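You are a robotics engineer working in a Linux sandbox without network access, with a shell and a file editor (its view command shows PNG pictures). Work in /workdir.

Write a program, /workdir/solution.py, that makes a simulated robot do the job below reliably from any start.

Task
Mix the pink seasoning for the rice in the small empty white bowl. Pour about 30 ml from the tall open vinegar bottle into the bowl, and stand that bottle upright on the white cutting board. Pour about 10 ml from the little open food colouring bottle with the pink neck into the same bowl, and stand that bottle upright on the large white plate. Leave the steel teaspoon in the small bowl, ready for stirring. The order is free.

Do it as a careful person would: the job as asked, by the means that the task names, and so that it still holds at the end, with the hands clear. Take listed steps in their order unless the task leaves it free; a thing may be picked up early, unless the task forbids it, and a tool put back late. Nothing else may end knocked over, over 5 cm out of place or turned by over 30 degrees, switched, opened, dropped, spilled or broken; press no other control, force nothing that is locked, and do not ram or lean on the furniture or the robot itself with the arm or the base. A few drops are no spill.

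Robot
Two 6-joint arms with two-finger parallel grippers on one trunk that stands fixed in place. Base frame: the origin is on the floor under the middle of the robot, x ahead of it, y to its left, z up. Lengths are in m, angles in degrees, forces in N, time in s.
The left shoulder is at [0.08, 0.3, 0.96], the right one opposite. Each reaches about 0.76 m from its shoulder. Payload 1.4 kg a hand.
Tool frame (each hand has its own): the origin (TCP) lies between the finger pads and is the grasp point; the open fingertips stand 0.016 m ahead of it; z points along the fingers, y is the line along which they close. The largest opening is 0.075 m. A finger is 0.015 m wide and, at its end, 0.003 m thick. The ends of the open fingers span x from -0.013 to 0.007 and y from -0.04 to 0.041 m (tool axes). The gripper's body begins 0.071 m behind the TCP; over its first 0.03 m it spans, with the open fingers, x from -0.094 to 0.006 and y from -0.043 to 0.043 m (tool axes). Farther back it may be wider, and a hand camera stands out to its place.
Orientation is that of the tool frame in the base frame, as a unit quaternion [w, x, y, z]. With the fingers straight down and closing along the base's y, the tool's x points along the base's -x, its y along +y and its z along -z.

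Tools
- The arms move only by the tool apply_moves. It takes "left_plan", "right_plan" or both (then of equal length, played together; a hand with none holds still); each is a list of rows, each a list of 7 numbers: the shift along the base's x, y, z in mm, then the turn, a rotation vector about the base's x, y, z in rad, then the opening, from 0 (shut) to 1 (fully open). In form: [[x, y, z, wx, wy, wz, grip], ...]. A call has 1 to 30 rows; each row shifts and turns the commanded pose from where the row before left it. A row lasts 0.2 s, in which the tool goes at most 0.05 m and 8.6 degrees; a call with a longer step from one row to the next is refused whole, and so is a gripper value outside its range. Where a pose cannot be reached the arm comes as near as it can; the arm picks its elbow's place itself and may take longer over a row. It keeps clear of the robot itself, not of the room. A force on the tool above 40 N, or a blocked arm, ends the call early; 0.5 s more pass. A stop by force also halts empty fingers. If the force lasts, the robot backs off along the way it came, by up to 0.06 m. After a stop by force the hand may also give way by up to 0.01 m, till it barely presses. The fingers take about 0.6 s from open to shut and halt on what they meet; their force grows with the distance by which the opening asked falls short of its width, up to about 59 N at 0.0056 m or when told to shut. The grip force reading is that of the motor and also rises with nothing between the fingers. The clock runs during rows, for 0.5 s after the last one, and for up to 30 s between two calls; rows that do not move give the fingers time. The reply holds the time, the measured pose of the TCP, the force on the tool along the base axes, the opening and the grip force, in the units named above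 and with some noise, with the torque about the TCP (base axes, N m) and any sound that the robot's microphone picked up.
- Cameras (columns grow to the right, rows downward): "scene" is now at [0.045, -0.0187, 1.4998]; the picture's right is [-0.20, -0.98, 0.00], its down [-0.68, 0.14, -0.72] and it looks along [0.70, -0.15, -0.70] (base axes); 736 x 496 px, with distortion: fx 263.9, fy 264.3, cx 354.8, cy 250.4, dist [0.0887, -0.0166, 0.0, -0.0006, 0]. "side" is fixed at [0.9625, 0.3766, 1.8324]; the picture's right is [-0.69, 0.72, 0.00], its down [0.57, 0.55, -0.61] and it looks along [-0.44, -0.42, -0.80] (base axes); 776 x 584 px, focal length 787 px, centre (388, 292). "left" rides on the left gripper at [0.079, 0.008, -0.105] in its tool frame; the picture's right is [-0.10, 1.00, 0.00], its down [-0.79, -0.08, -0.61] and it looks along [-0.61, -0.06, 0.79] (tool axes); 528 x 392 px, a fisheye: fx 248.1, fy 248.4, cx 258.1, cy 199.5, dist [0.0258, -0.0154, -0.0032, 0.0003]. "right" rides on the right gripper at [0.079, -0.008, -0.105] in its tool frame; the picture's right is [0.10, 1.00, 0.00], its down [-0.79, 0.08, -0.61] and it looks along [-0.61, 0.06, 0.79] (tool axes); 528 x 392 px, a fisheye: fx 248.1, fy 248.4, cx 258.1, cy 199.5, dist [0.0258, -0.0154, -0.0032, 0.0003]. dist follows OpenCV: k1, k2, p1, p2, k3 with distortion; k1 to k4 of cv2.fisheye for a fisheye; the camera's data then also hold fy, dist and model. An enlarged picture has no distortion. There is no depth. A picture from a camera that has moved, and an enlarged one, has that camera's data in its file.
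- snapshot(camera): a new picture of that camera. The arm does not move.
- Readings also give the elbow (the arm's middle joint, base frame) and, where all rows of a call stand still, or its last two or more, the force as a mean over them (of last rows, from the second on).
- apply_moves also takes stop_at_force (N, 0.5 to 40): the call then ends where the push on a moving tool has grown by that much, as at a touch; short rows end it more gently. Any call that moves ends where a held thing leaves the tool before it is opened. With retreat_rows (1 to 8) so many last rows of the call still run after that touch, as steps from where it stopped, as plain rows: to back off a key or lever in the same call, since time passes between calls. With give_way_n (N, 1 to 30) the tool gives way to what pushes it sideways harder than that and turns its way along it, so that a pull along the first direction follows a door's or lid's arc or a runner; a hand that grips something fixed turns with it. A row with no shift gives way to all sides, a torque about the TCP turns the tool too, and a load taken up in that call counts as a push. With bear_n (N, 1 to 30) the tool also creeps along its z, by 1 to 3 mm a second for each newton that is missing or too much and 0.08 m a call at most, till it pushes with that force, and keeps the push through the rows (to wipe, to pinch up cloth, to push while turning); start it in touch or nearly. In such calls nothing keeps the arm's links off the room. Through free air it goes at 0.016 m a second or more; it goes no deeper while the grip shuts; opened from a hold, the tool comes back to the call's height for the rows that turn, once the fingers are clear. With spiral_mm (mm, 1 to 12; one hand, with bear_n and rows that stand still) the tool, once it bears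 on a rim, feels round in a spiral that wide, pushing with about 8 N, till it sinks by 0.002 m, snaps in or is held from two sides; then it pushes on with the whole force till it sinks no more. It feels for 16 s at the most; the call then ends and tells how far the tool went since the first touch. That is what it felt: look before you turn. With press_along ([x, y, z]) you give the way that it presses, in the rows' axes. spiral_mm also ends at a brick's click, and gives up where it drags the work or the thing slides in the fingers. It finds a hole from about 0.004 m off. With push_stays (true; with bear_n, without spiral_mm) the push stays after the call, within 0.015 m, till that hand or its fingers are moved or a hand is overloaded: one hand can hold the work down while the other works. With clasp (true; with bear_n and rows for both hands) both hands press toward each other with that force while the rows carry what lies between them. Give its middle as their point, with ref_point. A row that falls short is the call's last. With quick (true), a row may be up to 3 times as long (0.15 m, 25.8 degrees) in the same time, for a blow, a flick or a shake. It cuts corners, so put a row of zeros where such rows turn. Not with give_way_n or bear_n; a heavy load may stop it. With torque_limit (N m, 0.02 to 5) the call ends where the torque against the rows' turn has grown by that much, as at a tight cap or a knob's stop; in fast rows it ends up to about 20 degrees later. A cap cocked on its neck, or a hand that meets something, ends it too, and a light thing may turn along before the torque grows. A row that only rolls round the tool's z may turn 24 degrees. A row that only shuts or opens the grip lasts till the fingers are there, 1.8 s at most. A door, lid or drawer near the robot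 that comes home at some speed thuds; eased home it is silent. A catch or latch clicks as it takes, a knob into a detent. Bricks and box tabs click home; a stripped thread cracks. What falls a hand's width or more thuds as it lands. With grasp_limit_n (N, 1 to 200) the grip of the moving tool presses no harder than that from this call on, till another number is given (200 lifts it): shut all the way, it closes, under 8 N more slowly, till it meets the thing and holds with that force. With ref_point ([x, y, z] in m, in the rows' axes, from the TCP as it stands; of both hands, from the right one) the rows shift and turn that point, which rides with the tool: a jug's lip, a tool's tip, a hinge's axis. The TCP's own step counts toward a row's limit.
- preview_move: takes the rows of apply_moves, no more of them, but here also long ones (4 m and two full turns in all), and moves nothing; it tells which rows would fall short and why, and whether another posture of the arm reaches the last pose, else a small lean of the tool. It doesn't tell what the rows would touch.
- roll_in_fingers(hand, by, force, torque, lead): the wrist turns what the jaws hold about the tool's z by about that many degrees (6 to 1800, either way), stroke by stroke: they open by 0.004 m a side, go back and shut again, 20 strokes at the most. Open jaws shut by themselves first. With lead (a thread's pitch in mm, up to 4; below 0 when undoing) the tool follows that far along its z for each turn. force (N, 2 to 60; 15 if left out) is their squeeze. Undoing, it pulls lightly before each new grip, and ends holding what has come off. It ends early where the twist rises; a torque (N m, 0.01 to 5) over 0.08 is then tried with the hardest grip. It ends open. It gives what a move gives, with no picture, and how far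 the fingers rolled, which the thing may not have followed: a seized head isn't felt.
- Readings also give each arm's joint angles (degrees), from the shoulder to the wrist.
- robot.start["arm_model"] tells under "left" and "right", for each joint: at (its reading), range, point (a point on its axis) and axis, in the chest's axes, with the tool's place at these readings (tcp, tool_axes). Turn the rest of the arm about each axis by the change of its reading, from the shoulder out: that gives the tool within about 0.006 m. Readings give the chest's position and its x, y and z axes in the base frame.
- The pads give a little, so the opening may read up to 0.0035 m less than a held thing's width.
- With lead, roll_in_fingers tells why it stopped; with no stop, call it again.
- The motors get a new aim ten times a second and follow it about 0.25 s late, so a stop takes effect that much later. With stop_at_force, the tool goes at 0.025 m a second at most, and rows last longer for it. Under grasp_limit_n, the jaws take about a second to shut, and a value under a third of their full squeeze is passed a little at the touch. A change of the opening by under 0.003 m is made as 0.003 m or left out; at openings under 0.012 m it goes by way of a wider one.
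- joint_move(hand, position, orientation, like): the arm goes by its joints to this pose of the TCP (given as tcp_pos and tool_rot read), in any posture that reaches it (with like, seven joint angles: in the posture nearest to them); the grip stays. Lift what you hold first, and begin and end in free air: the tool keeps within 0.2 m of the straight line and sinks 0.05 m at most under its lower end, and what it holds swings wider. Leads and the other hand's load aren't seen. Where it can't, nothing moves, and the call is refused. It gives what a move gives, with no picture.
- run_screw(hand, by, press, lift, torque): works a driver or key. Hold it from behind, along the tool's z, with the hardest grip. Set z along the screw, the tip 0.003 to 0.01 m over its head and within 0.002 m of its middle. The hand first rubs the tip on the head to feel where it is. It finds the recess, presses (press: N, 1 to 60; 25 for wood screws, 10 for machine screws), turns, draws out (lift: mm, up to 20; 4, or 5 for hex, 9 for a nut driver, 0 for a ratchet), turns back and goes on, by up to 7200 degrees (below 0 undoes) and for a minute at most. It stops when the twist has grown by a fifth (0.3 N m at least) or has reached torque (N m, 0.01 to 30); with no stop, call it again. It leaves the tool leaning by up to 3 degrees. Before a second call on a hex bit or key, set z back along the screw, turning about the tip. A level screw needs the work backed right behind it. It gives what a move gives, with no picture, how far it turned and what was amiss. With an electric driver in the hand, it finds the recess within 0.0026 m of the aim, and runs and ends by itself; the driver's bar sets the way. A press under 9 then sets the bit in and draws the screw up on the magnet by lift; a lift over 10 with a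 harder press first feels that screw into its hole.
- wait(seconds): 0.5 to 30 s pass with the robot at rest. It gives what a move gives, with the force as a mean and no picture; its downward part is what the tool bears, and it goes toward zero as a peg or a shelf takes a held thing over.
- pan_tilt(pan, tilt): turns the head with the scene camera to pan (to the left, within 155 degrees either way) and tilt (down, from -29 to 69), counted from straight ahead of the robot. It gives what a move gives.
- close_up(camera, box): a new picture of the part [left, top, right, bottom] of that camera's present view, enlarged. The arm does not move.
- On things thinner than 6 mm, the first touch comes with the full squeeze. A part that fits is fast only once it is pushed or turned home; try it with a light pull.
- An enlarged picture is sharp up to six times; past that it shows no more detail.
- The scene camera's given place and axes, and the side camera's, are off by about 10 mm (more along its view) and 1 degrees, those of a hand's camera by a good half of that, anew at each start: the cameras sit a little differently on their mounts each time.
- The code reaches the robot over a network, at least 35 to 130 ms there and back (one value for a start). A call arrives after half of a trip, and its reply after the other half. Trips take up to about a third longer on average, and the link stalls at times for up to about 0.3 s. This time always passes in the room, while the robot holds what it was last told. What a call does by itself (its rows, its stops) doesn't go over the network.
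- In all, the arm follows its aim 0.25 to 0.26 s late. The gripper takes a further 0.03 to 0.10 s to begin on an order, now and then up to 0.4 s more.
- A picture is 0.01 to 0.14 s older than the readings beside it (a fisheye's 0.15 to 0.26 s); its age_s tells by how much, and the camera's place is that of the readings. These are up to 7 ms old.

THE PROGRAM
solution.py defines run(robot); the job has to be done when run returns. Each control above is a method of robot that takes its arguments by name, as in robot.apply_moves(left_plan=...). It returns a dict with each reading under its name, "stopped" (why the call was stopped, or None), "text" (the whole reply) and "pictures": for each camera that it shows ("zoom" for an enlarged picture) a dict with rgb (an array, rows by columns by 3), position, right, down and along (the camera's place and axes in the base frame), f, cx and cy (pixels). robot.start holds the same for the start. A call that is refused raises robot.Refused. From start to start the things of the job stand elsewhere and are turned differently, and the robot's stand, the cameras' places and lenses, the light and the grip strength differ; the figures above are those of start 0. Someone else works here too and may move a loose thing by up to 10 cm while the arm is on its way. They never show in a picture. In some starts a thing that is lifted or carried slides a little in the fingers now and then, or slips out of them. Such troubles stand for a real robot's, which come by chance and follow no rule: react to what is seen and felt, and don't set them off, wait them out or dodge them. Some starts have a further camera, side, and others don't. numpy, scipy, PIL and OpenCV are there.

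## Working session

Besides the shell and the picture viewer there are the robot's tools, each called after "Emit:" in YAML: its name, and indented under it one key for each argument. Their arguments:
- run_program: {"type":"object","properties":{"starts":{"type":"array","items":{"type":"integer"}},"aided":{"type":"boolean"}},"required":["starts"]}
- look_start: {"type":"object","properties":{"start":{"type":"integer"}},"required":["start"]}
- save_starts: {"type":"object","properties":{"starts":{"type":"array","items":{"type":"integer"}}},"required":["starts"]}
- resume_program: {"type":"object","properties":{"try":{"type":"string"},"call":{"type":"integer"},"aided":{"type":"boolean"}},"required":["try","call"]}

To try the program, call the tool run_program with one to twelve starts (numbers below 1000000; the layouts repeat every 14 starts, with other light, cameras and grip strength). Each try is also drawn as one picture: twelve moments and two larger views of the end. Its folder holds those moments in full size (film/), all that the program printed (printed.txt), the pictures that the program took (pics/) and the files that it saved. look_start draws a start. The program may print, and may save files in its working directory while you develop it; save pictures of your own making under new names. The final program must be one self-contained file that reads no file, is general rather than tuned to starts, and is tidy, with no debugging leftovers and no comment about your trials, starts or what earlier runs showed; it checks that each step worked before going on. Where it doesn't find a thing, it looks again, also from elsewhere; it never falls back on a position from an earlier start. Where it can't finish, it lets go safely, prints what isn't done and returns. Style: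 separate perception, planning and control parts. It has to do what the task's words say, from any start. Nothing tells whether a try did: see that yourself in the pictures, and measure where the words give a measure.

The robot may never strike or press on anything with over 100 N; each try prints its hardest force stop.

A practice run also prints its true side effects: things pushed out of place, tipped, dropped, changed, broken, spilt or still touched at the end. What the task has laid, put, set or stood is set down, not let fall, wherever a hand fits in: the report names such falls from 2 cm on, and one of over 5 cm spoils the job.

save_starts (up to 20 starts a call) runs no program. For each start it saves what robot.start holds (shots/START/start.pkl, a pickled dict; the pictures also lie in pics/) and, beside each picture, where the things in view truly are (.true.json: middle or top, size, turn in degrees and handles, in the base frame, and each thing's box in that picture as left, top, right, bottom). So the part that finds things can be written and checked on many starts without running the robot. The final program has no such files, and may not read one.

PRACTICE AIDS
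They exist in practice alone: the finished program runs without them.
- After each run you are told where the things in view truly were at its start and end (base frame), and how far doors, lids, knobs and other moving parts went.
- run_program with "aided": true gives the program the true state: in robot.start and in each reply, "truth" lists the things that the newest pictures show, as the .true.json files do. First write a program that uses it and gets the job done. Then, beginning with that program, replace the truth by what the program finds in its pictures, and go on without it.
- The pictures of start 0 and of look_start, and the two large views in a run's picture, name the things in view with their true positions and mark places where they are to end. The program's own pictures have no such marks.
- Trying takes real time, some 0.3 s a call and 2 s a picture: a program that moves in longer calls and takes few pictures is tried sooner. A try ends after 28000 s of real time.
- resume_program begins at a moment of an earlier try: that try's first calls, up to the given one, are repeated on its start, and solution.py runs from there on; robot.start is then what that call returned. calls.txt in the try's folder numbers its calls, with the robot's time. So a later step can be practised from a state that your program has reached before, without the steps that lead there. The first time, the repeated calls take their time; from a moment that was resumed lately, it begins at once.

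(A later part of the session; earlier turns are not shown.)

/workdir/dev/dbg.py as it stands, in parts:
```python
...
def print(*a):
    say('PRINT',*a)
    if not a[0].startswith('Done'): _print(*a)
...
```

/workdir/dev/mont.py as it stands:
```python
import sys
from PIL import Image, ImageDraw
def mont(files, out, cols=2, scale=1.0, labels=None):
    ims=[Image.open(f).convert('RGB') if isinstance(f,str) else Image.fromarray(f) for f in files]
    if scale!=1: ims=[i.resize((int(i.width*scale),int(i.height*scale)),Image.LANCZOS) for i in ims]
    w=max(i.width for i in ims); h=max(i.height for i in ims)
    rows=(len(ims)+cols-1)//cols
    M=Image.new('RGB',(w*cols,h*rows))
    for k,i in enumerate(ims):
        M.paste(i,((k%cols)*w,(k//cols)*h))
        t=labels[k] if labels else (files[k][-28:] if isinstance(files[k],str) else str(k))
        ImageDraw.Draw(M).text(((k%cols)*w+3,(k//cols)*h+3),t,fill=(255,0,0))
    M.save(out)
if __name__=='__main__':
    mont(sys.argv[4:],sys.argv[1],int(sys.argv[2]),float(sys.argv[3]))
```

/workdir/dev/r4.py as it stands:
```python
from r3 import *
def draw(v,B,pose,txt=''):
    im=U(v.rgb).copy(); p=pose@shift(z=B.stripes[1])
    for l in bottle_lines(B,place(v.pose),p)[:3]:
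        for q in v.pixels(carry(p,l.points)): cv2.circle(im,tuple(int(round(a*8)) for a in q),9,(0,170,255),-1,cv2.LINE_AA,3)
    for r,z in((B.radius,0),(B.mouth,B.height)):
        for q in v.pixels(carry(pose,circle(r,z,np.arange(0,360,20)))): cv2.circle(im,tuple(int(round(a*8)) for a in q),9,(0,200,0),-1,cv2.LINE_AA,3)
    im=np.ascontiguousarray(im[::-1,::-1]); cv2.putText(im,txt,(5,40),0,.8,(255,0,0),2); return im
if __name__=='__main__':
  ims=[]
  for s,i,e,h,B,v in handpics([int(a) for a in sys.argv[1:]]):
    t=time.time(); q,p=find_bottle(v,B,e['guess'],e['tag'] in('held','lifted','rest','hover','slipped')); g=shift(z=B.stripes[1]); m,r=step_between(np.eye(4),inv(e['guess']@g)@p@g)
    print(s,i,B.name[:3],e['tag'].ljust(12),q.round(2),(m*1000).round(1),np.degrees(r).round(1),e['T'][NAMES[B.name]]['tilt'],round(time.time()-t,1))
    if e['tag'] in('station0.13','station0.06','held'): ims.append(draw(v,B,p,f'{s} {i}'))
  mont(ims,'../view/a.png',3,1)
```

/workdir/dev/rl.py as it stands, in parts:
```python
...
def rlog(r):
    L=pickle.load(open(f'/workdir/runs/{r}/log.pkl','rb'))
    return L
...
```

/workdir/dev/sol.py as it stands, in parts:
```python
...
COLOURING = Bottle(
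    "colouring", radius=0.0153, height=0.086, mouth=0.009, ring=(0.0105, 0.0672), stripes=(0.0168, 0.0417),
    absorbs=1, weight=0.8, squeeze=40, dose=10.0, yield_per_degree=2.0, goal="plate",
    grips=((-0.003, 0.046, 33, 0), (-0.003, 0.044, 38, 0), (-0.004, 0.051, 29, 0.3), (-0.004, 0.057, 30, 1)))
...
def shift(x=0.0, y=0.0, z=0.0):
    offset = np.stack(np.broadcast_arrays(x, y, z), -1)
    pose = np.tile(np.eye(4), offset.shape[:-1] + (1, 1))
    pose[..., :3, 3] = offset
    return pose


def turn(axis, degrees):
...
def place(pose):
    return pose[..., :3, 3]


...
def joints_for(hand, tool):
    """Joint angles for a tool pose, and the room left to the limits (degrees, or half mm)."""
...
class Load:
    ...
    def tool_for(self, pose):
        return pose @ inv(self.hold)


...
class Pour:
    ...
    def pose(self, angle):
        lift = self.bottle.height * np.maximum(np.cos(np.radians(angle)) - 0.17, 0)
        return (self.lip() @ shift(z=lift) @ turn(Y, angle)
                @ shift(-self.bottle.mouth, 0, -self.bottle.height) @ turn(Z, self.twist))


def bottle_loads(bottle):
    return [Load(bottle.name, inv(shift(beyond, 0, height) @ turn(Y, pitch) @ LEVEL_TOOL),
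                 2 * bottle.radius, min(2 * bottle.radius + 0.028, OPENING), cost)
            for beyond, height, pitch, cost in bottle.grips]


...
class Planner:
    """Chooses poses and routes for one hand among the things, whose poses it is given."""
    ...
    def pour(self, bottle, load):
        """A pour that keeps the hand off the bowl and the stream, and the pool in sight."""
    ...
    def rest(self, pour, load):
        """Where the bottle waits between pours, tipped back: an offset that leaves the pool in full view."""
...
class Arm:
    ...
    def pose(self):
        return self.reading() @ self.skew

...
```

```bash
cd /workdir/dev; cat parts/40_control.py parts/50_job.py
```

```text
# ======================================================================================
# Control
# ======================================================================================

ROW_TIME, ROW_SHIFT, ROW_TURN, MOST_ROWS = 0.2, 0.047, np.radians(8.0), 30
JOINT_STIFFNESS = np.array([80, 80, 80, 12, 12, 12])  # N m / rad
BRISK, STEADY, GENTLE = (0.20, 36), (0.13, 24), (0.05, 10)  # m/s and degrees/s


class Link:
    """The robot's controls, and its latest readings."""

    def __init__(self, robot):
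        self.robot, self.readings = robot, dict(robot.start)

    def call(self, name, **arguments):
        try:
            reply = getattr(self.robot, name)(**arguments)
        except self.robot.Refused as refusal:
            raise Setback(f"{name} was refused: {refusal}") from refusal
        self.readings.update(reply)
        return reply

    def wait(self, seconds):
        self.call("wait", seconds=seconds)

    def snapshot(self, camera):
        return self.call("snapshot", camera=camera)["pictures"][camera]

    def close_up(self, camera, box):
        return self.call("close_up", camera=camera, box=box)["pictures"]["zoom"]


def paced(way, pace):
    """One pose for each row along way(t), t from 0 to 1, starting and ending softly."""
    t = np.linspace(0, 1, 61)
    poses = way(t)
    steps = [step_between(a, b) for a, b in zip(poses, poses[1:])]
    seconds = np.cumsum([0] + [max(norm(move) / pace[0], np.degrees(norm(spin)) / pace[1], 1e-6)
                               for move, spin in steps])
    ramp = min(0.6, seconds[-1])
    rows = int(np.ceil((seconds[-1] + ramp) / ROW_TIME))
    middle = (np.arange(rows) + 0.5) / rows * (seconds[-1] + ramp)
    done = np.cumsum(np.minimum(np.minimum(middle, middle[::-1]) / ramp, 1))
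    return way(np.interp(done / done[-1] * seconds[-1], seconds, t))


def straight(start, goal):
    move, spin = step_between(start, goal)
    return lambda t: np.array([stepped(start, move * part, spin * part) for part in t])


class Arm:
    """Moves one hand. It makes up for the sag of the soft joints and for a skewed wrist reading."""

    def __init__(self, link, hand):
        self.link, self.hand = link, hand
        self.skew = np.eye(4)  # the true tool frame in the one that is read
        self.aim = self.command = self.reading()
        self.grip = min(self.width() / OPENING, 1.0)
        self.load, self.weight = None, 0.0

    def reading(self):
        w, x, y, z = self.link.readings[f"{self.hand}_tool_rot"]
        pose = shift(*self.link.readings[f"{self.hand}_tcp_pos"])
        pose[:3, :3] = Rotation.from_quat([x, y, z, w]).as_matrix()
        return pose

    def pose(self):
        return self.reading() @ self.skew

    def width(self):
        return self.link.readings[f"{self.hand}_width"]

    def learn(self, point, height, up=None):
        """Takes in the true height of a point, and which way is truly up; both in the tool frame."""
        believed = self.pose()[2, :3]
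        up = believed if up is None else up
        change = stepped(np.eye(4), np.zeros(3), np.cross(up, believed))
        change = change @ shift(*(height - place(self.pose() @ change @ shift(*point))[2]) * up)
        self.skew, self.aim = self.skew @ change, self.aim @ change

    def commands(self, poses, weights):
        """What to ask of the arm so that it comes to these poses under the load's weight."""
        poses = poses @ inv(self.skew)
        if not np.any(weights):
            return poses
        joints = joints_for(self.hand, poses)[0]
        moved = links(self.hand, joints[:, None] + 0.01 * np.eye(7, 6))[2]
        levers = (moved[:, :6, 2, 3] - moved[:, 6:, 2, 3]) / np.radians(0.01)
        sag = np.degrees(levers * weights[:, None] / JOINT_STIFFNESS)
        return links(self.hand, joints + sag)[2] @ inv(moved[:, 6]) @ poses

    def follow(self, poses, weight=None, **options):
        """Goes through the poses, one a row, while the weight borne changes to the one given."""
        weight = self.weight if weight is None else weight
        rows = []
        for command in self.commands(poses, np.linspace(self.weight, weight, len(poses) + 1)[1:]):
            move, spin = step_between(self.command, command)
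            parts = int(max(norm(move) / ROW_SHIFT, norm(spin) / ROW_TURN)) + 1
            rows += [[*(move * 1000 / parts).tolist(), *(spin / parts).tolist(), self.grip]] * parts
            self.command = command
        self.aim, self.weight = poses[-1], weight
        for first in range(0, len(rows), MOST_ROWS):
            plan = {f"{self.hand}_plan": rows[first:first + MOST_ROWS]}
            stopped = self.link.call("apply_moves", **plan, **options)["stopped"]
            if stopped:
                self.resume(f"stopped: {stopped}")
        move, spin = step_between(self.aim, self.pose())
        if norm(move) > 0.04 or norm(spin) > np.radians(12):
            self.resume("did not reach its aim")

    def resume(self, reason):
        """Goes on from where the hand is, and breaks off the step."""
        self.command, self.aim, self.weight = self.reading(), self.pose(), 0.0
        raise Setback(f"the {self.hand} arm {reason}")

    def move(self, goal, pace=STEADY, **options):
        self.follow(paced(straight(self.aim, goal), pace), **options)

    def travel(self, corners, pace):
        def way(t):
            joints = [np.interp(t, np.linspace(0, 1, len(corners)), column) for column in corners.T]
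            return links(self.hand, np.stack(joints, -1))[2]
        self.follow(paced(way, pace))

    def settle(self):
        """Takes out what friction leaves between the hand and its aim. For free air only."""
        for _ in range(2):
            move, spin = step_between(self.aim, self.pose())
            if norm(move) < 0.003 and norm(spin) < np.radians(1):
                return
            self.command = stepped(self.command, 0.85 * move, 0.85 * spin)
            self.follow(np.array([self.aim] * 2))

    def set_fingers(self, width, **options):
        self.grip = float(np.clip(width / OPENING, 0, 1))
        self.follow(np.array([self.aim] * 2), **options)

    def bear(self, weight):
        self.follow(np.array([self.aim] * 4), weight=weight)

    def unload(self):
        """After a touch: stops pressing, and lets the ground bear what is held."""
        pressed = self.pose()[2, 3] - self.aim[2, 3]
        self.move(shift(z=pressed - 0.004) @ self.aim, (0.015, 10), weight=0.0)

    def lower_to_touch(self, goal):
        """Sinks to the goal and on, until something holds the hand up. Tells whether it did."""
        self.move(shift(z=-0.004) @ goal, GENTLE)
        for _ in range(8):
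            if self.pose()[2, 3] - self.aim[2, 3] > 0.011:
                return True
            self.follow(np.array([shift(z=-0.002) @ self.aim, shift(z=-0.004) @ self.aim]))
        return False


# ======================================================================================
# The job
# ======================================================================================

MOST_TRIES = 8
POUR_SECONDS = 1.5


class Job:
    def __init__(self, robot):
        self.link = Link(robot)
        self.arms = {hand: Arm(self.link, hand) for hand in HANDS}
        self.cameras = {}
        self.scene = Scene(self.link)
        self.dosings = {name: Dosing(bottle) for name, bottle in BOTTLES.items()}
        self.finished = set()

    def run(self):
        try:
            self.persist(self.get_ready)
            for bottle in (COLOURING, VINEGAR):
                self.persist(self.serve, bottle)
            self.persist(self.add_spoon)
        except GiveUp as reason:
            print(f"Giving up: {reason}")
            self.let_go_of_everything()
        self.report()

    def persist(self, step, *arguments):
        """Repeats a step until it finds its work done."""
        for _ in range(MOST_TRIES):
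            try:
                if step(*arguments):
                    return
            except Setback as setback:
                print(f"Trying again: {setback}")
        raise GiveUp(f"{step.__name__} did not work")

    def report(self):
        for name, bottle in BOTTLES.items():
            dosing = self.dosings[name]
            print(f"{'Done' if dosing.done else 'NOT done'}: {dosing.poured:.1f} of {bottle.dose:.0f} ml {name} poured")
            print(f"{'Done' if name in self.finished else 'NOT done'}: {name} bottle on the {bottle.goal}")
        print(f"{'Done' if 'spoon' in self.finished else 'NOT done'}: spoon in the bowl")

    # ---- getting about and looking ----

    def planner(self, arm):
        return Planner(arm.hand, self.scene.for_hand(arm.hand), place(self.scene.wide.pose))

    def holder(self):
        return next((arm for arm in self.arms.values() if arm.load), None)

    def go(self, arm, goal):
        corners = self.planner(arm).route(arm.aim, goal, max(arm.width(), 0.01), arm.load, POUR_REST + 5)
        arm.travel(corners, STEADY if arm.load else BRISK)

    def park(self):
        for arm in self.arms.values():
            if norm(place(arm.aim) - place(park_pose(arm.hand))) > 0.05:
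                self.go(arm, park_pose(arm.hand))

    def get_ready(self):
        """Takes the hands out of the view, and calibrates their cameras on the fingertips."""
        for hand, arm in self.arms.items():
            arm.move(shift(z=max(COUNTER + 0.115 - arm.aim[2, 3], 0)) @ arm.aim, BRISK)
            arm.travel(joints_for(hand, np.array([arm.aim, park_pose(hand)]))[0], BRISK)
        for hand, arm in self.arms.items():
            camera = self.cameras[hand] = HandCamera(self.link, arm)
            for aside in (0, 15, -15):
                arm.move(park_pose(hand) @ turn(X, aside))
                views, widths = [], []
                for width in (OPENING, 0.03):
                    arm.set_fingers(width)
                    self.link.wait(0.5)
                    views.append(camera.look_at_fingertips())
                    widths.append(arm.width())
                if camera.calibrate(views, widths):
                    break
        self.scene.turn_head(*HEAD_POSES[0])
        return True

    def survey(self, *needed):
        """Parks the arms and finds the things anew; the needed ones from elsewhere too, if it must."""
        self.park()
        held = self.holder().load.name if self.holder() else None
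        names = [name for name in CLEAR if name != held and not (name == "spoon" and name in self.finished)]
        needed = [name for name in names if name in ("board", "plate", "bowl", *needed)]
        unseen = self.scene.update(self.scene.overview(), names)
        missing = [name for name in needed if name in unseen]
        if missing:
            for head in (*HEAD_POSES[1:], HEAD_POSES[0]):
                self.scene.turn_head(*head)
                missing = missing and self.scene.update(self.scene.overview(), missing)
        if missing and not held and "board" in self.scene.things:
            missing = self.search_by_hand(missing)
        if missing:
            raise Setback(f"not found: {', '.join(missing)}")

    def search_by_hand(self, missing):
        for hand, arm in self.arms.items():
            for lookout in self.planner(arm).lookouts():
                if missing:
                    self.go(arm, lookout)
                    view = self.cameras[hand].room_view()[0]
                    view.pose = inv(self.scene.offsets[hand]) @ view.pose
                    missing = self.scene.update(view, missing, area_round(lookout, 0.13))
            self.park()
        return missing

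    # ---- bottles ----

    def serve(self, bottle):
        """Takes a bottle through one grip: pours its dose if that is still due, and stands it down."""
        self.survey(*BOTTLES)
        dosing, arm = self.dosings[bottle.name], self.holder()
        if arm and arm.load.name != bottle.name:
            self.put(arm)
            return False
        if not arm and dosing.done and self.scene.support(self.scene.things[bottle.name])[0] == bottle.goal:
            self.finished.add(bottle.name)
            return True
        self.scene.bowl_in_full_view()
        pours = not dosing.done
        if not arm:
            planners = {hand: self.planner(arm) for hand, arm in self.arms.items()}
            errand = plan_errand(planners, bottle, pours)
            if not np.isfinite(errand.cost):
                return self.clear_away(VINEGAR if bottle is COLOURING else COLOURING, planners)
            arm = self.pick(errand)
            if pours and not errand.pours:
                self.put(arm, pass_on=True)
                return False
        if pours:
            self.dose(arm, bottle, dosing)
        self.put(arm)
        return False

    def clear_away(self, bottle, planners):
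        """Stands a bottle that is in the way on its goal."""
        errand = plan_errand(planners, bottle, to_pour=False)
        if not np.isfinite(errand.cost) or self.scene.support(self.scene.things[bottle.name])[0] == bottle.goal:
            raise Setback("no grip can be reached")
        self.put(self.pick(errand))
        return False

    def pick(self, errand):
        """Comes in on a bottle, correcting the aim by the hand's camera, and lifts it."""
        arm, load, stand = self.arms[errand.hand], errand.load, errand.stand
        bottle, camera = BOTTLES[load.name], self.cameras[errand.hand]
        arm.set_fingers(load.opening, grasp_limit_n=200)
        self.go(arm, load.tool_for(stand_off(stand, STATIONS[0])))
        try:
            for distance in STATIONS:
                arm.move(load.tool_for(stand_off(stand, distance)), STEADY if distance else GENTLE)
                arm.settle()
                stand = self.sight(arm, bottle, stand, first=distance == STATIONS[0])
            arm.move(load.tool_for(stand), GENTLE)
            load.hold = centred(inv(arm.pose()) @ stand, bottle)
            arm.set_fingers(0, grasp_limit_n=bottle.squeeze)
            self.link.wait(0.5)
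            if abs(arm.width() - load.width) > 0.006:
                raise Setback(f"the fingers have missed the {bottle.name} bottle")
            arm.load = load
            arm.bear(bottle.weight)
            arm.move(shift(z=HOVER) @ arm.aim, GENTLE)
            arm.settle()
            load.hold = camera.bottle(bottle, load.hold, held=True)
        except Setback:
            if self.still_holds(arm):
                arm.lower_to_touch(load.tool_for(stand))
                arm.unload()
            self.let_go(arm, load, stand)
            raise
        if not is_secure(load.hold, bottle):
            self.set_down(arm, stand)
            raise Setback(f"the {bottle.name} bottle has slid in the fingers")
        return arm

    def sight(self, arm, bottle, stand, first):
        """Where a standing bottle is for this hand. It also shows how the hand is truly turned."""
        seen = self.cameras[arm.hand].bottle(bottle, inv(arm.pose()) @ stand, False, 0.045 if first else 0.02)
        if not first and apart(arm.pose() @ seen, stand) > 0.018:
            raise Setback(f"the {bottle.name} bottle has been moved")
        arm.learn(place(seen), stand[2, 3], seen[:3, 2])
        found = shift(*place(arm.pose() @ seen)) @ turn(Z, heading(stand[:3, 0]))
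        self.scene.agree(arm.hand, bottle.name, found)
        return found

    @staticmethod
    def still_holds(arm):
        """Tells whether the load is still between the fingers, and forgets it if not."""
        if arm.load and arm.width() < (0.0008 if arm.load.name == "spoon" else 0.7 * arm.load.width):
            arm.load = None
        return arm.load is not None

    def check_hold(self, arm):
        """Looks at how a bottle sits in the fingers. Takes over a new hold, and gives how far it has turned."""
        load = arm.load
        if not self.still_holds(arm):
            raise Setback(f"the {load.name} bottle has slipped out of the fingers")
        hold = self.cameras[arm.hand].bottle(BOTTLES[load.name], load.hold, held=True)
        slid, turned = slip_between(load.hold, hold)
        if slid < 0.003 and turned < 1:
            return 0.0
        load.hold = hold
        return turned

    def dose(self, arm, bottle, dosing):
        """Pours in short goes and measures the pool after each. Ends early if it needs a new grip."""
        load, pour = arm.load, None
        while not dosing.done:
            if pour is None:
                planner = self.planner(arm)
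                cost, pour = planner.pour(bottle, load)
                if not np.isfinite(cost) or not is_secure(load.hold, bottle):
                    return
                aside, planned = planner.rest(pour, load), load.hold
                self.go(arm, load.tool_for(shift(*aside) @ pour.pose(POUR_REST)))
                arm.settle()
                dosing.back_off(4)
            elif dosing.angle > POUR_END + 4:
                raise GiveUp(f"no more {bottle.name} comes out")
            else:
                self.tip(arm, pour, aside, dosing.angle)
            dosing.note(self.measure_pool(dosing))
            dosing.back_off(min(self.check_hold(arm), 2))
            if has_slipped(planned, load.hold):
                pour = None

    def tip(self, arm, pour, aside, angle):
        """Tips the bottle over the bowl to the angle for a moment, and back to rest."""
        def sweep(start, end, pace):
            def way(t):
                angles = start + (end - start) * t
                resting = np.clip((POUR_START - 2 - angles) / (POUR_START - 2 - POUR_REST), 0, 1)
                return arm.load.tool_for(shift(*np.outer(aside, resting)) @ pour.pose(angles))
            return paced(way, pace)

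        try:
            poses = np.concatenate([sweep(POUR_REST, angle - 5, (0.08, 14)), sweep(angle - 5, angle, (0.03, 5))])
            arm.follow(poses)
            self.link.wait(POUR_SECONDS)
        finally:
            arm.follow(sweep(min(tilt(arm.aim @ arm.load.hold), angle), POUR_REST, (0.10, 20)))
        self.link.wait(2.0)

    def measure_pool(self, dosing):
        """The bowl's content; a doubtful look is repeated."""
        least = 0.7 * ((dosing.before or 0) + dosing.poured) - 3
        for _ in range(4):
            volume = self.scene.pool()
            if volume is not None and volume > least:
                return volume
            self.link.wait(2.0)
        raise Setback("the pool in the bowl is not in clear view")

    def put(self, arm, pass_on=False):
        """Stands the bottle on its goal, or on the counter for the other hand to take on."""
        load, planner = arm.load, self.planner(arm)
        bottle = BOTTLES[load.name]
        cost, stand = (np.inf, None) if pass_on else planner.put(bottle, load)
        on_goal = np.isfinite(cost)
        if not on_goal:
            other = next(other for other in self.arms.values() if other is not arm)
            cost, stand = planner.put_for(self.planner(other), bottle, load)
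        if not np.isfinite(cost):
            raise Setback(f"no place for the {bottle.name} bottle can be reached")
        self.go(arm, load.tool_for(shift(z=HOVER) @ stand))
        arm.settle()
        if on_goal:
            self.scene.check_unmoved(bottle.goal)
        planned = load.hold
        self.check_hold(arm)
        if has_slipped(planned, load.hold):
            return self.put(arm, pass_on)
        self.set_down(arm, stand)

    def set_down(self, arm, stand):
        """Lowers the bottle until it stands, and lets go only if it is upright."""
        load = arm.load
        for _ in range(3):
            if not arm.lower_to_touch(load.tool_for(stand)):
                raise Setback(f"the {load.name} bottle meets no ground")
            arm.unload()
            self.check_hold(arm)
            if tilt(arm.pose() @ load.hold) < 6:
                break
            arm.move(load.tool_for(shift(z=0.01) @ stand), GENTLE, weight=BOTTLES[load.name].weight)
            arm.settle()
        self.scene.things[load.name] = inv(self.scene.offsets[arm.hand]) @ stand
        self.let_go(arm, load, stand)

    @staticmethod
    def let_go(arm, load, stand):
        """Opens the fingers and draws the hand back from a standing bottle."""
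        arm.load = None
        arm.set_fingers(load.opening, grasp_limit_n=200)
        away = place(stand_off(stand, STATIONS[0])) - place(stand)
        still_to_go = 1 - min(apart(arm.aim, load.tool_for(stand)) / norm(away[:2]), 1)
        arm.move(shift(*away * still_to_go) @ arm.aim, weight=0.0)

    # ---- spoon ----

    def add_spoon(self):
        arm = self.holder()
        if arm and self.still_holds(arm):
            self.survey()
        else:
            self.park()
            if not self.scene.update(self.scene.overview(), ["bowl"]) and self.scene.spoon_in_bowl():
                self.finished.add("spoon")
                return True
            self.survey("spoon")
            arm = self.take_spoon()
        self.lay_spoon(arm)
        return False

    def take_spoon(self):
        options = [(*self.planner(arm).take_spoon(), arm) for arm in self.arms.values()]
        cost, load, arm = min(options, key=lambda option: option[0])
        if not np.isfinite(cost):
            raise Setback("no grip on the spoon can be reached")
        spoon = self.planner(arm).things["spoon"]
        arm.set_fingers(load.opening, grasp_limit_n=200)
        self.go(arm, shift(z=SPOON_HOVER) @ load.tool_for(spoon))
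        try:
            for _ in range(2):  # the first touch tells the counter's height, which sharpens the second look
                arm.move(shift(z=SPOON_HOVER) @ load.tool_for(spoon))
                arm.settle()
                spoon = self.cameras[arm.hand].spoon(spoon)
                self.scene.agree(arm.hand, "spoon", spoon)
                arm.move(shift(z=0.03) @ load.tool_for(spoon))
                arm.settle()
                if not arm.lower_to_touch(load.tool_for(spoon)):
                    raise Setback("the fingertips meet no counter")
                tips = place(shift(-0.003, np.array([-0.5, 0.5]) * arm.width(), 0.016))
                lowest = tips[carry(arm.pose(), tips)[:, 2].argmin()]
                if abs(carry(arm.pose(), lowest[None])[0, 2] - COUNTER) > 0.03:
                    raise Setback("the fingertips have met something else than the counter")
                arm.learn(lowest, COUNTER)
            arm.set_fingers(0)
            self.link.wait(0.5)
            load.hold, arm.load = inv(arm.pose()) @ spoon, load
        finally:
            arm.move(shift(z=SPOON_HOVER) @ load.tool_for(spoon), GENTLE)
        if not self.still_holds(arm):
            raise Setback("the fingers have missed the spoon")
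        return arm

    def lay_spoon(self, arm):
        load = arm.load
        cost, pose = self.planner(arm).lay(load)
        if not np.isfinite(cost):
            raise Setback("the bowl cannot be reached with the spoon")
        self.go(arm, shift(z=SPOON_HOVER) @ load.tool_for(pose))
        arm.settle()
        self.scene.check_unmoved("bowl")
        if not self.still_holds(arm):
            raise Setback("the spoon has slipped out of the fingers")
        arm.move(shift(z=0.02) @ load.tool_for(pose))
        arm.settle()
        arm.move(shift(z=-0.002) @ load.tool_for(pose), GENTLE)
        arm.load = None
        self.scene.things.pop("spoon", None)
        arm.set_fingers(0.024)
        arm.move(shift(z=SPOON_HOVER) @ arm.aim, GENTLE)

    # ---- when the job cannot be finished ----

    def let_go_of_everything(self):
        for _ in range(3):
            try:
                arm = self.holder()
                if arm and self.still_holds(arm):
                    (self.lay_spoon if arm.load.name == "spoon" else self.put)(arm)
                return self.park()
            except Setback as setback:
                print(f"While letting go: {setback}")


def run(robot):
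    Job(robot).run()
```

```bash
cd /workdir/dev; cat dbg.py dump.py build.py ed.py rl.py; ls; ls ../
```

```text
# ---- debugging layer ----
import pickle, io, sys as _sys, traceback
NAMES={'vinegar':'rice vinegar bottle','colouring':'food colouring bottle','bowl':'small rice bowl','spoon':'teaspoon'}
_LOG=[]; _TXT=[]; _T={}; _J=[]
def say(*a): _TXT.append('%.0f '%_J[0].link.readings['time']+' '.join(str(x) for x in a) if _J else str(a))
def _tru(n):
    t=_T.get(NAMES.get(n)); return t and (t['centre'],t['tilt'])
_call=Link.call
def call(s,name,**a):
    r=_call(s,name,**a)
    for t in r.get('truth',[]): _T[t['name']+('_top' if 'top' in t else '')]=t
    if r.get('stopped'): say('STOPPED',r['stopped'])
    if r.get('pictures') and name in('snapshot','close_up'):
        f=_sys._getframe(1); st=[]
        while f and len(st)<6: st.append(f.f_code.co_name); f=f.f_back
        p=dict(list(r['pictures'].values())[0]); p['rgb']=cv2.imencode('.png',np.asarray(p['rgb']))[1]
        _LOG.append(dict(name=name,stack=st,args=a,state={k:v for k,v in s.readings.items() if k not in('pictures','text','arm_model','truth')},T=dict(_T),pic=p,n=_N[0]))
    _N[0]+=1
    return r
_N=[0]; Link.call=call
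def _wrap(owner,name,show):
    f=getattr(owner,name) if owner else globals()[name]
    def g(*a,**k):
        r=f(*a,**k)
        try:
            o=show(r,*a,**k)
            if o is not None: say(f'[{_N[0]} p{len(_LOG)-1}]',name,o)
        except Exception as e: say('dbg',name,repr(e))
        return r
    g.__name__=name
    if owner: setattr(owner,name,g)
    else: globals()[name]=g
def _d(a,b):
    m,w=step_between(np.eye(4),inv(a)@b); return f'{(m*1000).round(0)} {np.degrees(w).round(1)}'
def _fb(r,view,bottle,expected,held):
    _LOG[-1].update(mount=view.pose,expected=expected,held=held,B=bottle.name,res=r); g=shift(z=bottle.stripes[1])
    return f'{bottle.name[:3]} {held} {r[0]:.2f} {_d(expected@g,r[1]@g)} {_tru(bottle.name)}'
_wrap(None,'find_bottle',_fb)
def _fs(r,view,area,hidden,turns=None):
    _LOG[-1].update(pose=view.pose,res=r); return f'{r[0]:.2f} {place(r[1]@shift(.07)).round(3)} {heading(r[1][:3,0]):.0f} {_tru("spoon")}'
_wrap(None,'find_spoon',_fs)
def _pv(r,view,bowl): _LOG[-1].update(bowl=bowl,res=r); return f'{r}'
_wrap(None,'pool_volume',_pv)
_wrap(None,'refit_outline',lambda r,v,n,p,free=False:f'{n} {r[0]:.2f} {_d(p,r[1])}')
_wrap(None,'spoon_leans_in',lambda r,*a:f'{r:.2f}')
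_wrap(None,'camera_mount',lambda r,v,w,n:r is not None and _d(n,r))
_wrap(None,'plan_errand',lambda r,*a,**k:f'{r.hand} {r.cost:.2f} {r.pours} {place(inv(r.load.hold)).round(3)}')
_wrap(Scene,'update',lambda r,s,v,names,*a:f'unseen {r} '+' '.join(f'{n[:3]}{place(s.things[n])[:2].round(3)}' for n in names if n in s.things))
_wrap(Scene,'agree',lambda r,s,h,n,p:f'{h} {(place(s.offsets[h])*1000).round(0)} skew {_d(np.eye(4),_J[0].arms[h].skew)}')
_wrap(Arm,'lower_to_touch',lambda r,a,g:f'{r} {((place(a.pose())-place(g))*1000).round(0)}')
_wrap(Planner,'pour',lambda r,*a:f'{r[0]:.2f} toward {r[1].toward} twist {r[1].twist} above {r[1].above}' if _sys._getframe(2).f_code.co_name=='dose' else None)
_wrap(Planner,'rest',lambda r,*a:r.round(3))
_wrap(Planner,'take_spoon',lambda r,p:f'{p.hand} {r[0]:.2f} {r[1] and (place(inv(r[1].hold)).round(3),r[1].opening)}')
_wrap(Job,'check_hold',lambda r,*a:f'{r:.1f}' if r else None)
for _n in('pick','put','take_spoon','lay_spoon'): _wrap(Job,_n,lambda r,j,*a,**k:f"w {[round(x.width(),4) for x in j.arms.values()]}")
_PUL=[]
def _wait(r,link,seconds):
    if _sys._getframe(2).f_code.co_name=='tip' and seconds!=2.0:
        a=_J[0].holder(); _PUL.append(tilt(a.pose()@a.load.hold)); return f"tilt aim {tilt(a.aim@a.load.hold):.2f} read {_PUL[-1]:.2f} err {((place(a.pose())-place(a.aim))*1000).round(0)} F {link.readings[a.hand+'_force']}"
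_wrap(Link,'wait',_wait)
_DOS={}
def _note(r,d,v):
    if _PUL and abs(d.poured)>.3: _DOS.setdefault(d.bottle.name[:3],[]).append(f'{_PUL[-1]:.1f}:{d.poured:.1f}')
    return f'{d.poured:.1f} next {d.angle:.2f}'
_wrap(Dosing,'note',_note)
_print=print
def print(*a):
    say('PRINT',*a)
    if not a[0].startswith('Done'): _print(*a)
def run(robot):
    np.set_printoptions(precision=4,suppress=True)
    for t in robot.start.get('truth',[]): _T[t['name']+('_top' if 'top' in t else '')]=t
    j=Job(robot); _J.append(j)
    try: j.run()
    except Exception: say(traceback.format_exc()); raise
    finally:
        for k,v in _DOS.items(): _print(k,*v)
        open('dbg.txt','w').write('\n'.join(_TXT)+'\n'); pickle.dump(_LOG,open('log.pkl','wb'))
import os
def dump_plan(things,b):
    best=(np.inf,None)
    for hand in HANDS:
        pl=Planner(hand,{k:v for k,v in things.items() if k!='bowl'},np.zeros(3))
        hd,side,pitch=grid(HEADINGS,(-1,1),(35,45,55,70))
        g=shift(*b)@turn(Z,hd)@shift(0,side*.0545,.046)@turn(X,-side*12)@turn(Y,pitch)@LEVEL_TOOL
        c=pl.cost(shift(z=np.array([0,.04,.09]))@g[:,None],.04)
        for k in np.argsort(c)[:6]:
            if not np.isfinite(c[k]): continue
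            hold=inv(g[k])@shift(*b); q0=joints_for(hand,shift(z=.09)@g[k])[0]
            rng=np.random.default_rng(0); q=q0+rng.uniform(-1,1,(8000,6))*[10,25,25,110,70,130]
            T=links(hand,q)[2]; B=T@hold; ok=((q>JOINT_MIN+8)&(q<JOINT_MAX-8)).all(1)&(tilt(B)>105)&(place(B@shift(z=.04))[:,2]>1.06)&(place(B)[:,2]<1.25)&(place(B)[:,0]>.38)&(place(B)[:,0]<.7)&(abs(place(B)[:,1])<.35)
            if not ok.any(): continue
            q=q[ok]; way=links(hand,q0+(q-q0)[:,None]*np.linspace(0,1,6)[:,None])[2]
            cc=c[k]+pl.cost(way,.01)+np.abs(q-q0).sum(1)/100+2*(place(way@hold@shift(z=.04))[...,2].min(1)<1.0)
            if cc.min()<best[0]: best=cc.min(),(hand,g[k],q0,q[cc.argmin()])
    return best
def dump(j):
    j.survey(); j.link.wait(3); j.scene.bowl_in_full_view(); _print('final pool',j.scene.pool())
    b=np.array(_T['small rice bowl']['centre']); b[2]=COUNTER
    c,(hand,g,q0,q1)=dump_plan(j.scene.things,b); a=j.arms[hand]
    a.set_fingers(.045,grasp_limit_n=200); j.go(a,shift(z=.06)@g); a.settle(); a.move(g,GENTLE)
    a.set_fingers(0); j.link.wait(1)
    a.move(shift(z=.09)@g,GENTLE,weight=1.5)
    try: a.travel(np.array([q0,q1]),STEADY)
    except Setback as e: _print(e)
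    j.link.wait(10); j.link.snapshot('scene'); j.link.snapshot(hand); _print('bowl tilt',_T['small rice bowl']['tilt'])
def _run(j):
    only=os.urandom(1)[0]<70
    try:
        j.persist(j.get_ready)
        for bottle in (COLOURING,VINEGAR)[:1 if only else 2]: j.persist(j.serve,bottle)
    except GiveUp as e: _print('giveup',e); j.let_go_of_everything()
    dump(j)
Job.run=_run
import glob,sys
def source(extra=()):
    s=''.join(open(f).read() for f in sorted(glob.glob('/workdir/dev/parts/*.py')))
    return s.rstrip()+'\n'+''.join('\n'+open('/workdir/dev/'+e).read() for e in extra)
def load():
    s=source()
    if open('/workdir/dev/sol.py').read()!=s: open('/workdir/dev/sol.py','w').write(s)
    import importlib,sol; return importlib.reload(sol)
if __name__=='__main__': open('/workdir/solution.py','w').write(source(sys.argv[1:]))
def sub(f,a,b):
    f={'h':'parts/00_head.py','g':'parts/10_geometry.py','v':'parts/20_perception.py','p':'parts/30_planning.py','c':'parts/40_control.py','j':'parts/50_job.py'}.get(f,f)
    f='/workdir/dev/'+f; s=open(f).read(); assert s.count(a)>=1,(f,a); open(f,'w').write(s.replace(a,b))
from dsl import *
import glob
BB={'vinegar':VINEGAR,'colouring':COLOURING}
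def rlog(r):
    L=pickle.load(open(f'/workdir/runs/{r}/log.pkl','rb'))
    return L
def pic(e):
    p=dict(e['pic']); p['rgb']=cv2.imdecode(p['rgb'],1); return p
def hv(e): return View(pic(e),e['mount'])
from r4 import draw
__pycache__
a1.py
a10.py
a11.py
a12.py
a13.py
a14.py
a2.py
a3.pkl
a3.py
a4.py
a5.py
a6.py
a7.py
a8.py
a9.py
build.py
cal.py
cases.pkl
dbg.py
ds.py
dsl.py
dump.py
ed.py
ex.py
fake.py
geo.py
k0.py
k1.py
k2.py
k3.py
k4.py
lib.py
mont.py
mounts.pkl
obs.pkl
p1.py
p2.py
p3.py
parts
q1.py
q10.py
q11.py
q12.py
q13.py
q14.py
q15.py
q16.py
q17.py
q2.py
q3.py
q4.py
q5.py
q6.py
q7.py
q7b.py
q8.py
q9.py
r0.pkl
r0.txt
r1.pkl
r1.py
r1.txt
r2.py
r3.py
r4.py
r5.py
r6.py
r7.py
r8.py
r9.py
rl.py
s1.py
s2.py
s3.py
s4.py
s5.py
s6.py
s7.py
show.py
sol.py
sol_014.py
stiff.py
summ.py
surv.pkl
t1.py
t2.py
t3.py
tips.pkl
v1.py
v2.py
view_old.py
dev
pics
runs
shots
solution.py
start0
view
```

```bash
cd /workdir/runs; ls | tail -30; ls 019_start12; head -60 019_start12/dbg.txt | cut -c1-220; echo; sed -n 1,200p 019_start12/calls.txt | tail -30 | cut -c1-300
```

```text
013_start10
013_start11
013_start12
013_start13
013_start2
013_start3
013_start4
013_start5
013_start6
013_start7
013_start8
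013_start9
014_start2
014_start3
015_start3
016_start3
017_start3
018_start3
019_start0
019_start1
019_start10
019_start11
019_start12
019_start2
019_start4
019_start5
019_start6
019_start7
019_start8
019_start9
calls.txt
dbg.txt
film
film.png
log.pkl
pics
printed.txt
solution.py
17 [12 p2] camera_mount [ 1.  7. -4.] [-0.1  0.   0.4]
23 [20 p5] camera_mount [ -5.   1. -13.] [-0.  -0.1  0.1]
24 [24 p8] find_spoon 0.57 [ 0.431 -0.139  0.9  ] -96 ([0.409, -0.114, 0.907], 0)
24 [24 p8] update unseen [] boa[ 0.854 -0.048] pla[0.513 0.213] bow[ 0.624 -0.053] vin[ 0.578 -0.177] col[0.498 0.035] pin[0.677 0.311] yel[ 0.571 -0.433] spo[ 0.438 -0.069]
24 [25 p9] refit_outline bowl 0.99 [-24.   2.  23.] [-0.4 -0.8 -0. ]
24 [25 p9] plan_errand right 4.75 True [-0.004  0.     0.051]
38 [30 p10] find_bottle col False 1.00 [-10.  30.   5.] [-0.2  2.3  0. ] ([0.473, 0.054, 0.943], 0)
38 [30 p10] agree right [-21.  23.   0.] skew [9. 0. 5.] [-0.1 -2.3  0.2]
41 [33 p11] find_bottle col False 1.00 [-1.  0.  0.] [ 0.3 -1.1 -0. ] ([0.473, 0.054, 0.943], 0)
41 [33 p11] agree right [-23.  22.   0.] skew [7. 0. 4.] [ 0.  -1.2 -0. ]
44 [36 p12] find_bottle col False 1.00 [ 1. -2. -1.] [ 0.8  0.1 -0. ] ([0.473, 0.054, 0.943], 0)
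44 [36 p12] agree right [-21.  20.   0.] skew [7. 0. 4.] [ 0.4 -1.3 -0.7]
48 [38 p13] find_bottle col False 0.92 [-0.  0. -2.] [0.4 2.  0. ] ([0.473, 0.054, 0.943], 0)
48 [38 p13] agree right [-22.  21.   0.] skew [5. 0. 3.] [ 0.6 -3.3 -1.1]
57 [45 p14] find_bottle col True 0.92 [ 0.  0. -0.] [-0.8 -0.8  0. ] ([0.473, 0.054, 0.971], 2)
57 [45 p14] pick w [0.0305, 0.0308]
57 [45 p14] pour 3.75 toward 105.0 twist -50 above 0.03
57 [45 p14] rest [ 0.    -0.015  0.   ]
60 PRINT Trying again: the right arm did not reach its aim
69 [50 p16] find_spoon 0.57 [ 0.431 -0.139  0.9  ] -96 ([0.409, -0.114, 0.907], 0)
69 [50 p16] update unseen [] boa[ 0.854 -0.048] pla[0.513 0.213] bow[ 0.624 -0.053] vin[ 0.578 -0.177] pin[0.677 0.311] yel[ 0.571 -0.433] spo[ 0.438 -0.069]
69 [51 p17] refit_outline bowl 0.98 [-24.   2.  23.] [-0.4 -0.8 -0. ]
69 [51 p17] pour 3.75 toward 105.0 twist -50 above 0.03
69 [51 p17] rest [ 0.    -0.015  0.   ]
69 PRINT Trying again: no free way for the right arm
69 [53 p19] find_spoon 0.56 [ 0.431 -0.139  0.9  ] -96 ([0.409, -0.114, 0.907], 0)
69 [53 p19] update unseen [] boa[ 0.854 -0.048] pla[0.513 0.213] bow[ 0.624 -0.053] vin[ 0.578 -0.177] pin[0.677 0.311] yel[ 0.571 -0.433] spo[ 0.438 -0.069]
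69 [54 p20] refit_outline bowl 0.98 [-24.   2.  23.] [-0.4 -0.8  0. ]
69 [54 p20] pour 3.75 toward 105.0 twist -50 above 0.03
69 [54 p20] rest [ 0.    -0.015  0.   ]
69 PRINT Trying again: no free way for the right arm
69 [56 p22] find_spoon 0.56 [ 0.431 -0.139  0.9  ] -96 ([0.409, -0.114, 0.907], 0)
69 [56 p22] update unseen [] boa[ 0.854 -0.048] pla[0.513 0.213] bow[ 0.624 -0.054] vin[ 0.578 -0.177] pin[0.677 0.311] yel[ 0.571 -0.433] spo[ 0.438 -0.069]
69 [57 p23] refit_outline bowl 0.98 [-24.   2.  23.] [-0.4 -0.8 -0. ]
69 [57 p23] pour 3.75 toward 105.0 twist -50 above 0.03
69 [57 p23] rest [ 0.    -0.015  0.   ]
69 PRINT Trying again: no free way for the right arm
69 [59 p25] find_spoon 0.56 [ 0.432 -0.136  0.9  ] -96 ([0.409, -0.114, 0.907], 0)
69 [59 p25] update unseen [] boa[ 0.854 -0.048] pla[0.513 0.213] bow[ 0.624 -0.054] vin[ 0.578 -0.177] pin[0.677 0.311] yel[ 0.571 -0.433] spo[ 0.439 -0.066]
69 [60 p26] refit_outline bowl 0.98 [-24.   1.  23.] [-0.4 -0.9 -0. ]
69 [60 p26] pour 3.75 toward 105.0 twist -50 above 0.03
69 [60 p26] rest [ 0.    -0.015  0.   ]
69 PRINT Trying again: no free way for the right arm
69 [62 p28] find_spoon 0.57 [ 0.431 -0.139  0.9  ] -96 ([0.409, -0.114, 0.907], 0)
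69 [62 p28] update unseen [] boa[ 0.854 -0.048] pla[0.513 0.213] bow[ 0.624 -0.054] vin[ 0.578 -0.177] pin[0.677 0.311] yel[ 0.571 -0.433] spo[ 0.438 -0.069]
69 [63 p29] refit_outline bowl 0.98 [-24.   2.  23.] [-0.5 -0.8  0. ]
69 [63 p29] pour 3.75 toward 105.0 twist -50 above 0.03
69 [63 p29] rest [ 0.    -0.015  0.   ]
69 PRINT Trying again: no free way for the right arm
69 [65 p31] find_spoon 0.56 [ 0.431 -0.139  0.9  ] -96 ([0.409, -0.114, 0.907], 0)
69 [65 p31] update unseen [] boa[ 0.854 -0.048] pla[0.513 0.213] bow[ 0.624 -0.054] vin[ 0.578 -0.177] pin[0.677 0.311] yel[ 0.571 -0.433] spo[ 0.438 -0.069]
69 [66 p32] refit_outline bowl 0.98 [-24.   1.  23.] [-0.4 -0.8  0. ]
69 [66 p32] pour 3.75 toward 105.0 twist -50 above 0.03
69 [66 p32] rest [ 0.    -0.015  0.   ]
69 PRINT Trying again: no free way for the right arm
69 [68 p34] find_spoon 0.57 [ 0.431 -0.139  0.9  ] -96 ([0.409, -0.114, 0.907], 0)
69 [68 p34] update unseen [] boa[ 0.854 -0.048] pla[0.513 0.213] bow[ 0.624 -0.054] vin[ 0.578 -0.177] pin[0.677 0.311] yel[ 0.571 -0.433] spo[ 0.438 -0.069]
69 [69 p35] refit_outline bowl 0.98 [-24.   2.  23.] [-0.4 -0.8  0. ]
69 [69 p35] pour 3.75 toward 105.0 twist -50 above 0.03
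69 [69 p35] rest [ 0.    -0.015  0.   ]

71 116.0 s apply_moves
72 117.0 s apply_moves
73 117.0 s close_up
74 117.1 s close_up
75 121.4 s apply_moves
76 121.5 s close_up
77 121.6 s close_up
78 124.0 s apply_moves
79 125.0 s apply_moves
80 126.6 s apply_moves
81 126.7 s close_up
82 129.1 s apply_moves
83 131.3 s apply_moves
84 137.3 s apply_moves
85 137.4 s close_up
86 137.5 s close_up
87 146.1 s wait
88 146.2 s close_up
89 146.3 s close_up
90 147.7 s apply_moves
91 153.5 s apply_moves
92 156.1 s apply_moves
93 157.4 s apply_moves
94 159.0 s wait
95 162.0 s apply_moves
96 168.6 s apply_moves
97 169.8 s apply_moves
98 180.3 s wait
99 180.4 s snapshot
100 180.5 s snapshot
```

```bash
cd /workdir/dev; cat dsl.py; cat > b1.py <<'E'
from rl import *
L=rlog('019_start12')
for i in (14,15,16):
    s=L[i]['state']; print(i,s['time'],s['right_tcp_pos'],s['right_joint angles'],s['left_joint angles'])
things={'board':shift(.854,-.048,.9)@turn(Z,0),'plate':shift(.513,.213,.9),'bowl':shift(.624,-.053,.9),'vinegar':shift(.578,-.177,.9),'colouring':shift(.498,.035,.9)}
things={k:shift(-.022,.021)@v for k,v in things.items()}
pl=Planner('right',things,np.array([.045,0,1.5]))
load=bottle_loads(COLOURING)[2]
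load.hold=L[14]['res'][1]
c,p=pl.pour(COLOURING,load); print(c,p.toward,p.twist,p.above,p.dx,p.dy)
a=pl.rest(p,load); print(a)
for ang in (60,72,80,88,95):
    print(ang,*[np.round(x,1) for x in joints_for('right',load.tool_for(p.pose(ang)))])
g=load.tool_for(shift(*a)@p.pose(60)); print(joints_for('right',g), place(g))
E
python3 b1.py
```

```text
import pickle,numpy as np,build,cv2,sys,time,functools
from mont import mont
np.set_printoptions(precision=3,suppress=True,linewidth=190)
S=build.load(); globals().update({k:v for k,v in vars(S).items() if not k.startswith('__')})
exec(open('/workdir/dev/ds.py').read().split('def run(')[0])
def log(s): return pickle.load(open(f'/workdir/runs/{"012" if s<2 else "013"}_start{s}/log.pkl','rb'))
def P(e): return list(e['pics'].values())[0]
def reading(e,h):
    w,x,y,z=e['state'][h+'_tool_rot']; p=shift(*e['state'][h+'_tcp_pos']); p[:3,:3]=Rotation.from_quat([x,y,z,w]).as_matrix(); return p
def U(a): return np.clip(a,0,255).astype(np.uint8)
14 56.8 [0.4752, 0.0546, 0.9887] [43.1, 22.5, 0.0, 92.7, 7.5, 100.6, 8.0] [-59.9, -24.0, 0.0, 111.5, 14.7, 90.0, -0.3]
15 68.6 [0.2512, -0.627, 1.1819] [-60.2, -21.3, 0.0, 105.1, 22.7, 89.0, 1.0] [-59.9, -24.0, 0.0, 111.5, 14.7, 90.0, -0.3]
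16 68.6 [0.2512, -0.627, 1.1819] [-60.2, -21.3, 0.0, 105.1, 22.7, 89.0, 1.0] [-59.9, -24.0, 0.0, 111.5, 14.7, 90.0, -0.3]
3.749463772215004 105.0 -50 0.03 -0.013446045593605606 -0.00664859819019613
[ 0.    -0.015  0.   ]
60 [ 31.3  46.2  44.8  49.8 -18.3 -53.9] 9.4
72 [ 34.   48.   47.1  47.1 -29.  -59.3] 10.9
80 [ 35.6  49.4  49.3  44.2 -35.9 -63.2] 12.3
88 [ 37.   51.   48.8  43.2 -42.8 -67.5] 12.0
95 [ 38.2  52.2  49.2  41.3 -48.6 -71.8] 12.2
(array([ 29.8  ,  43.154,  50.251,  47.053, -17.393, -55.067]), np.float64(12.969982838038934)) [ 0.597 -0.089  1.011]
```

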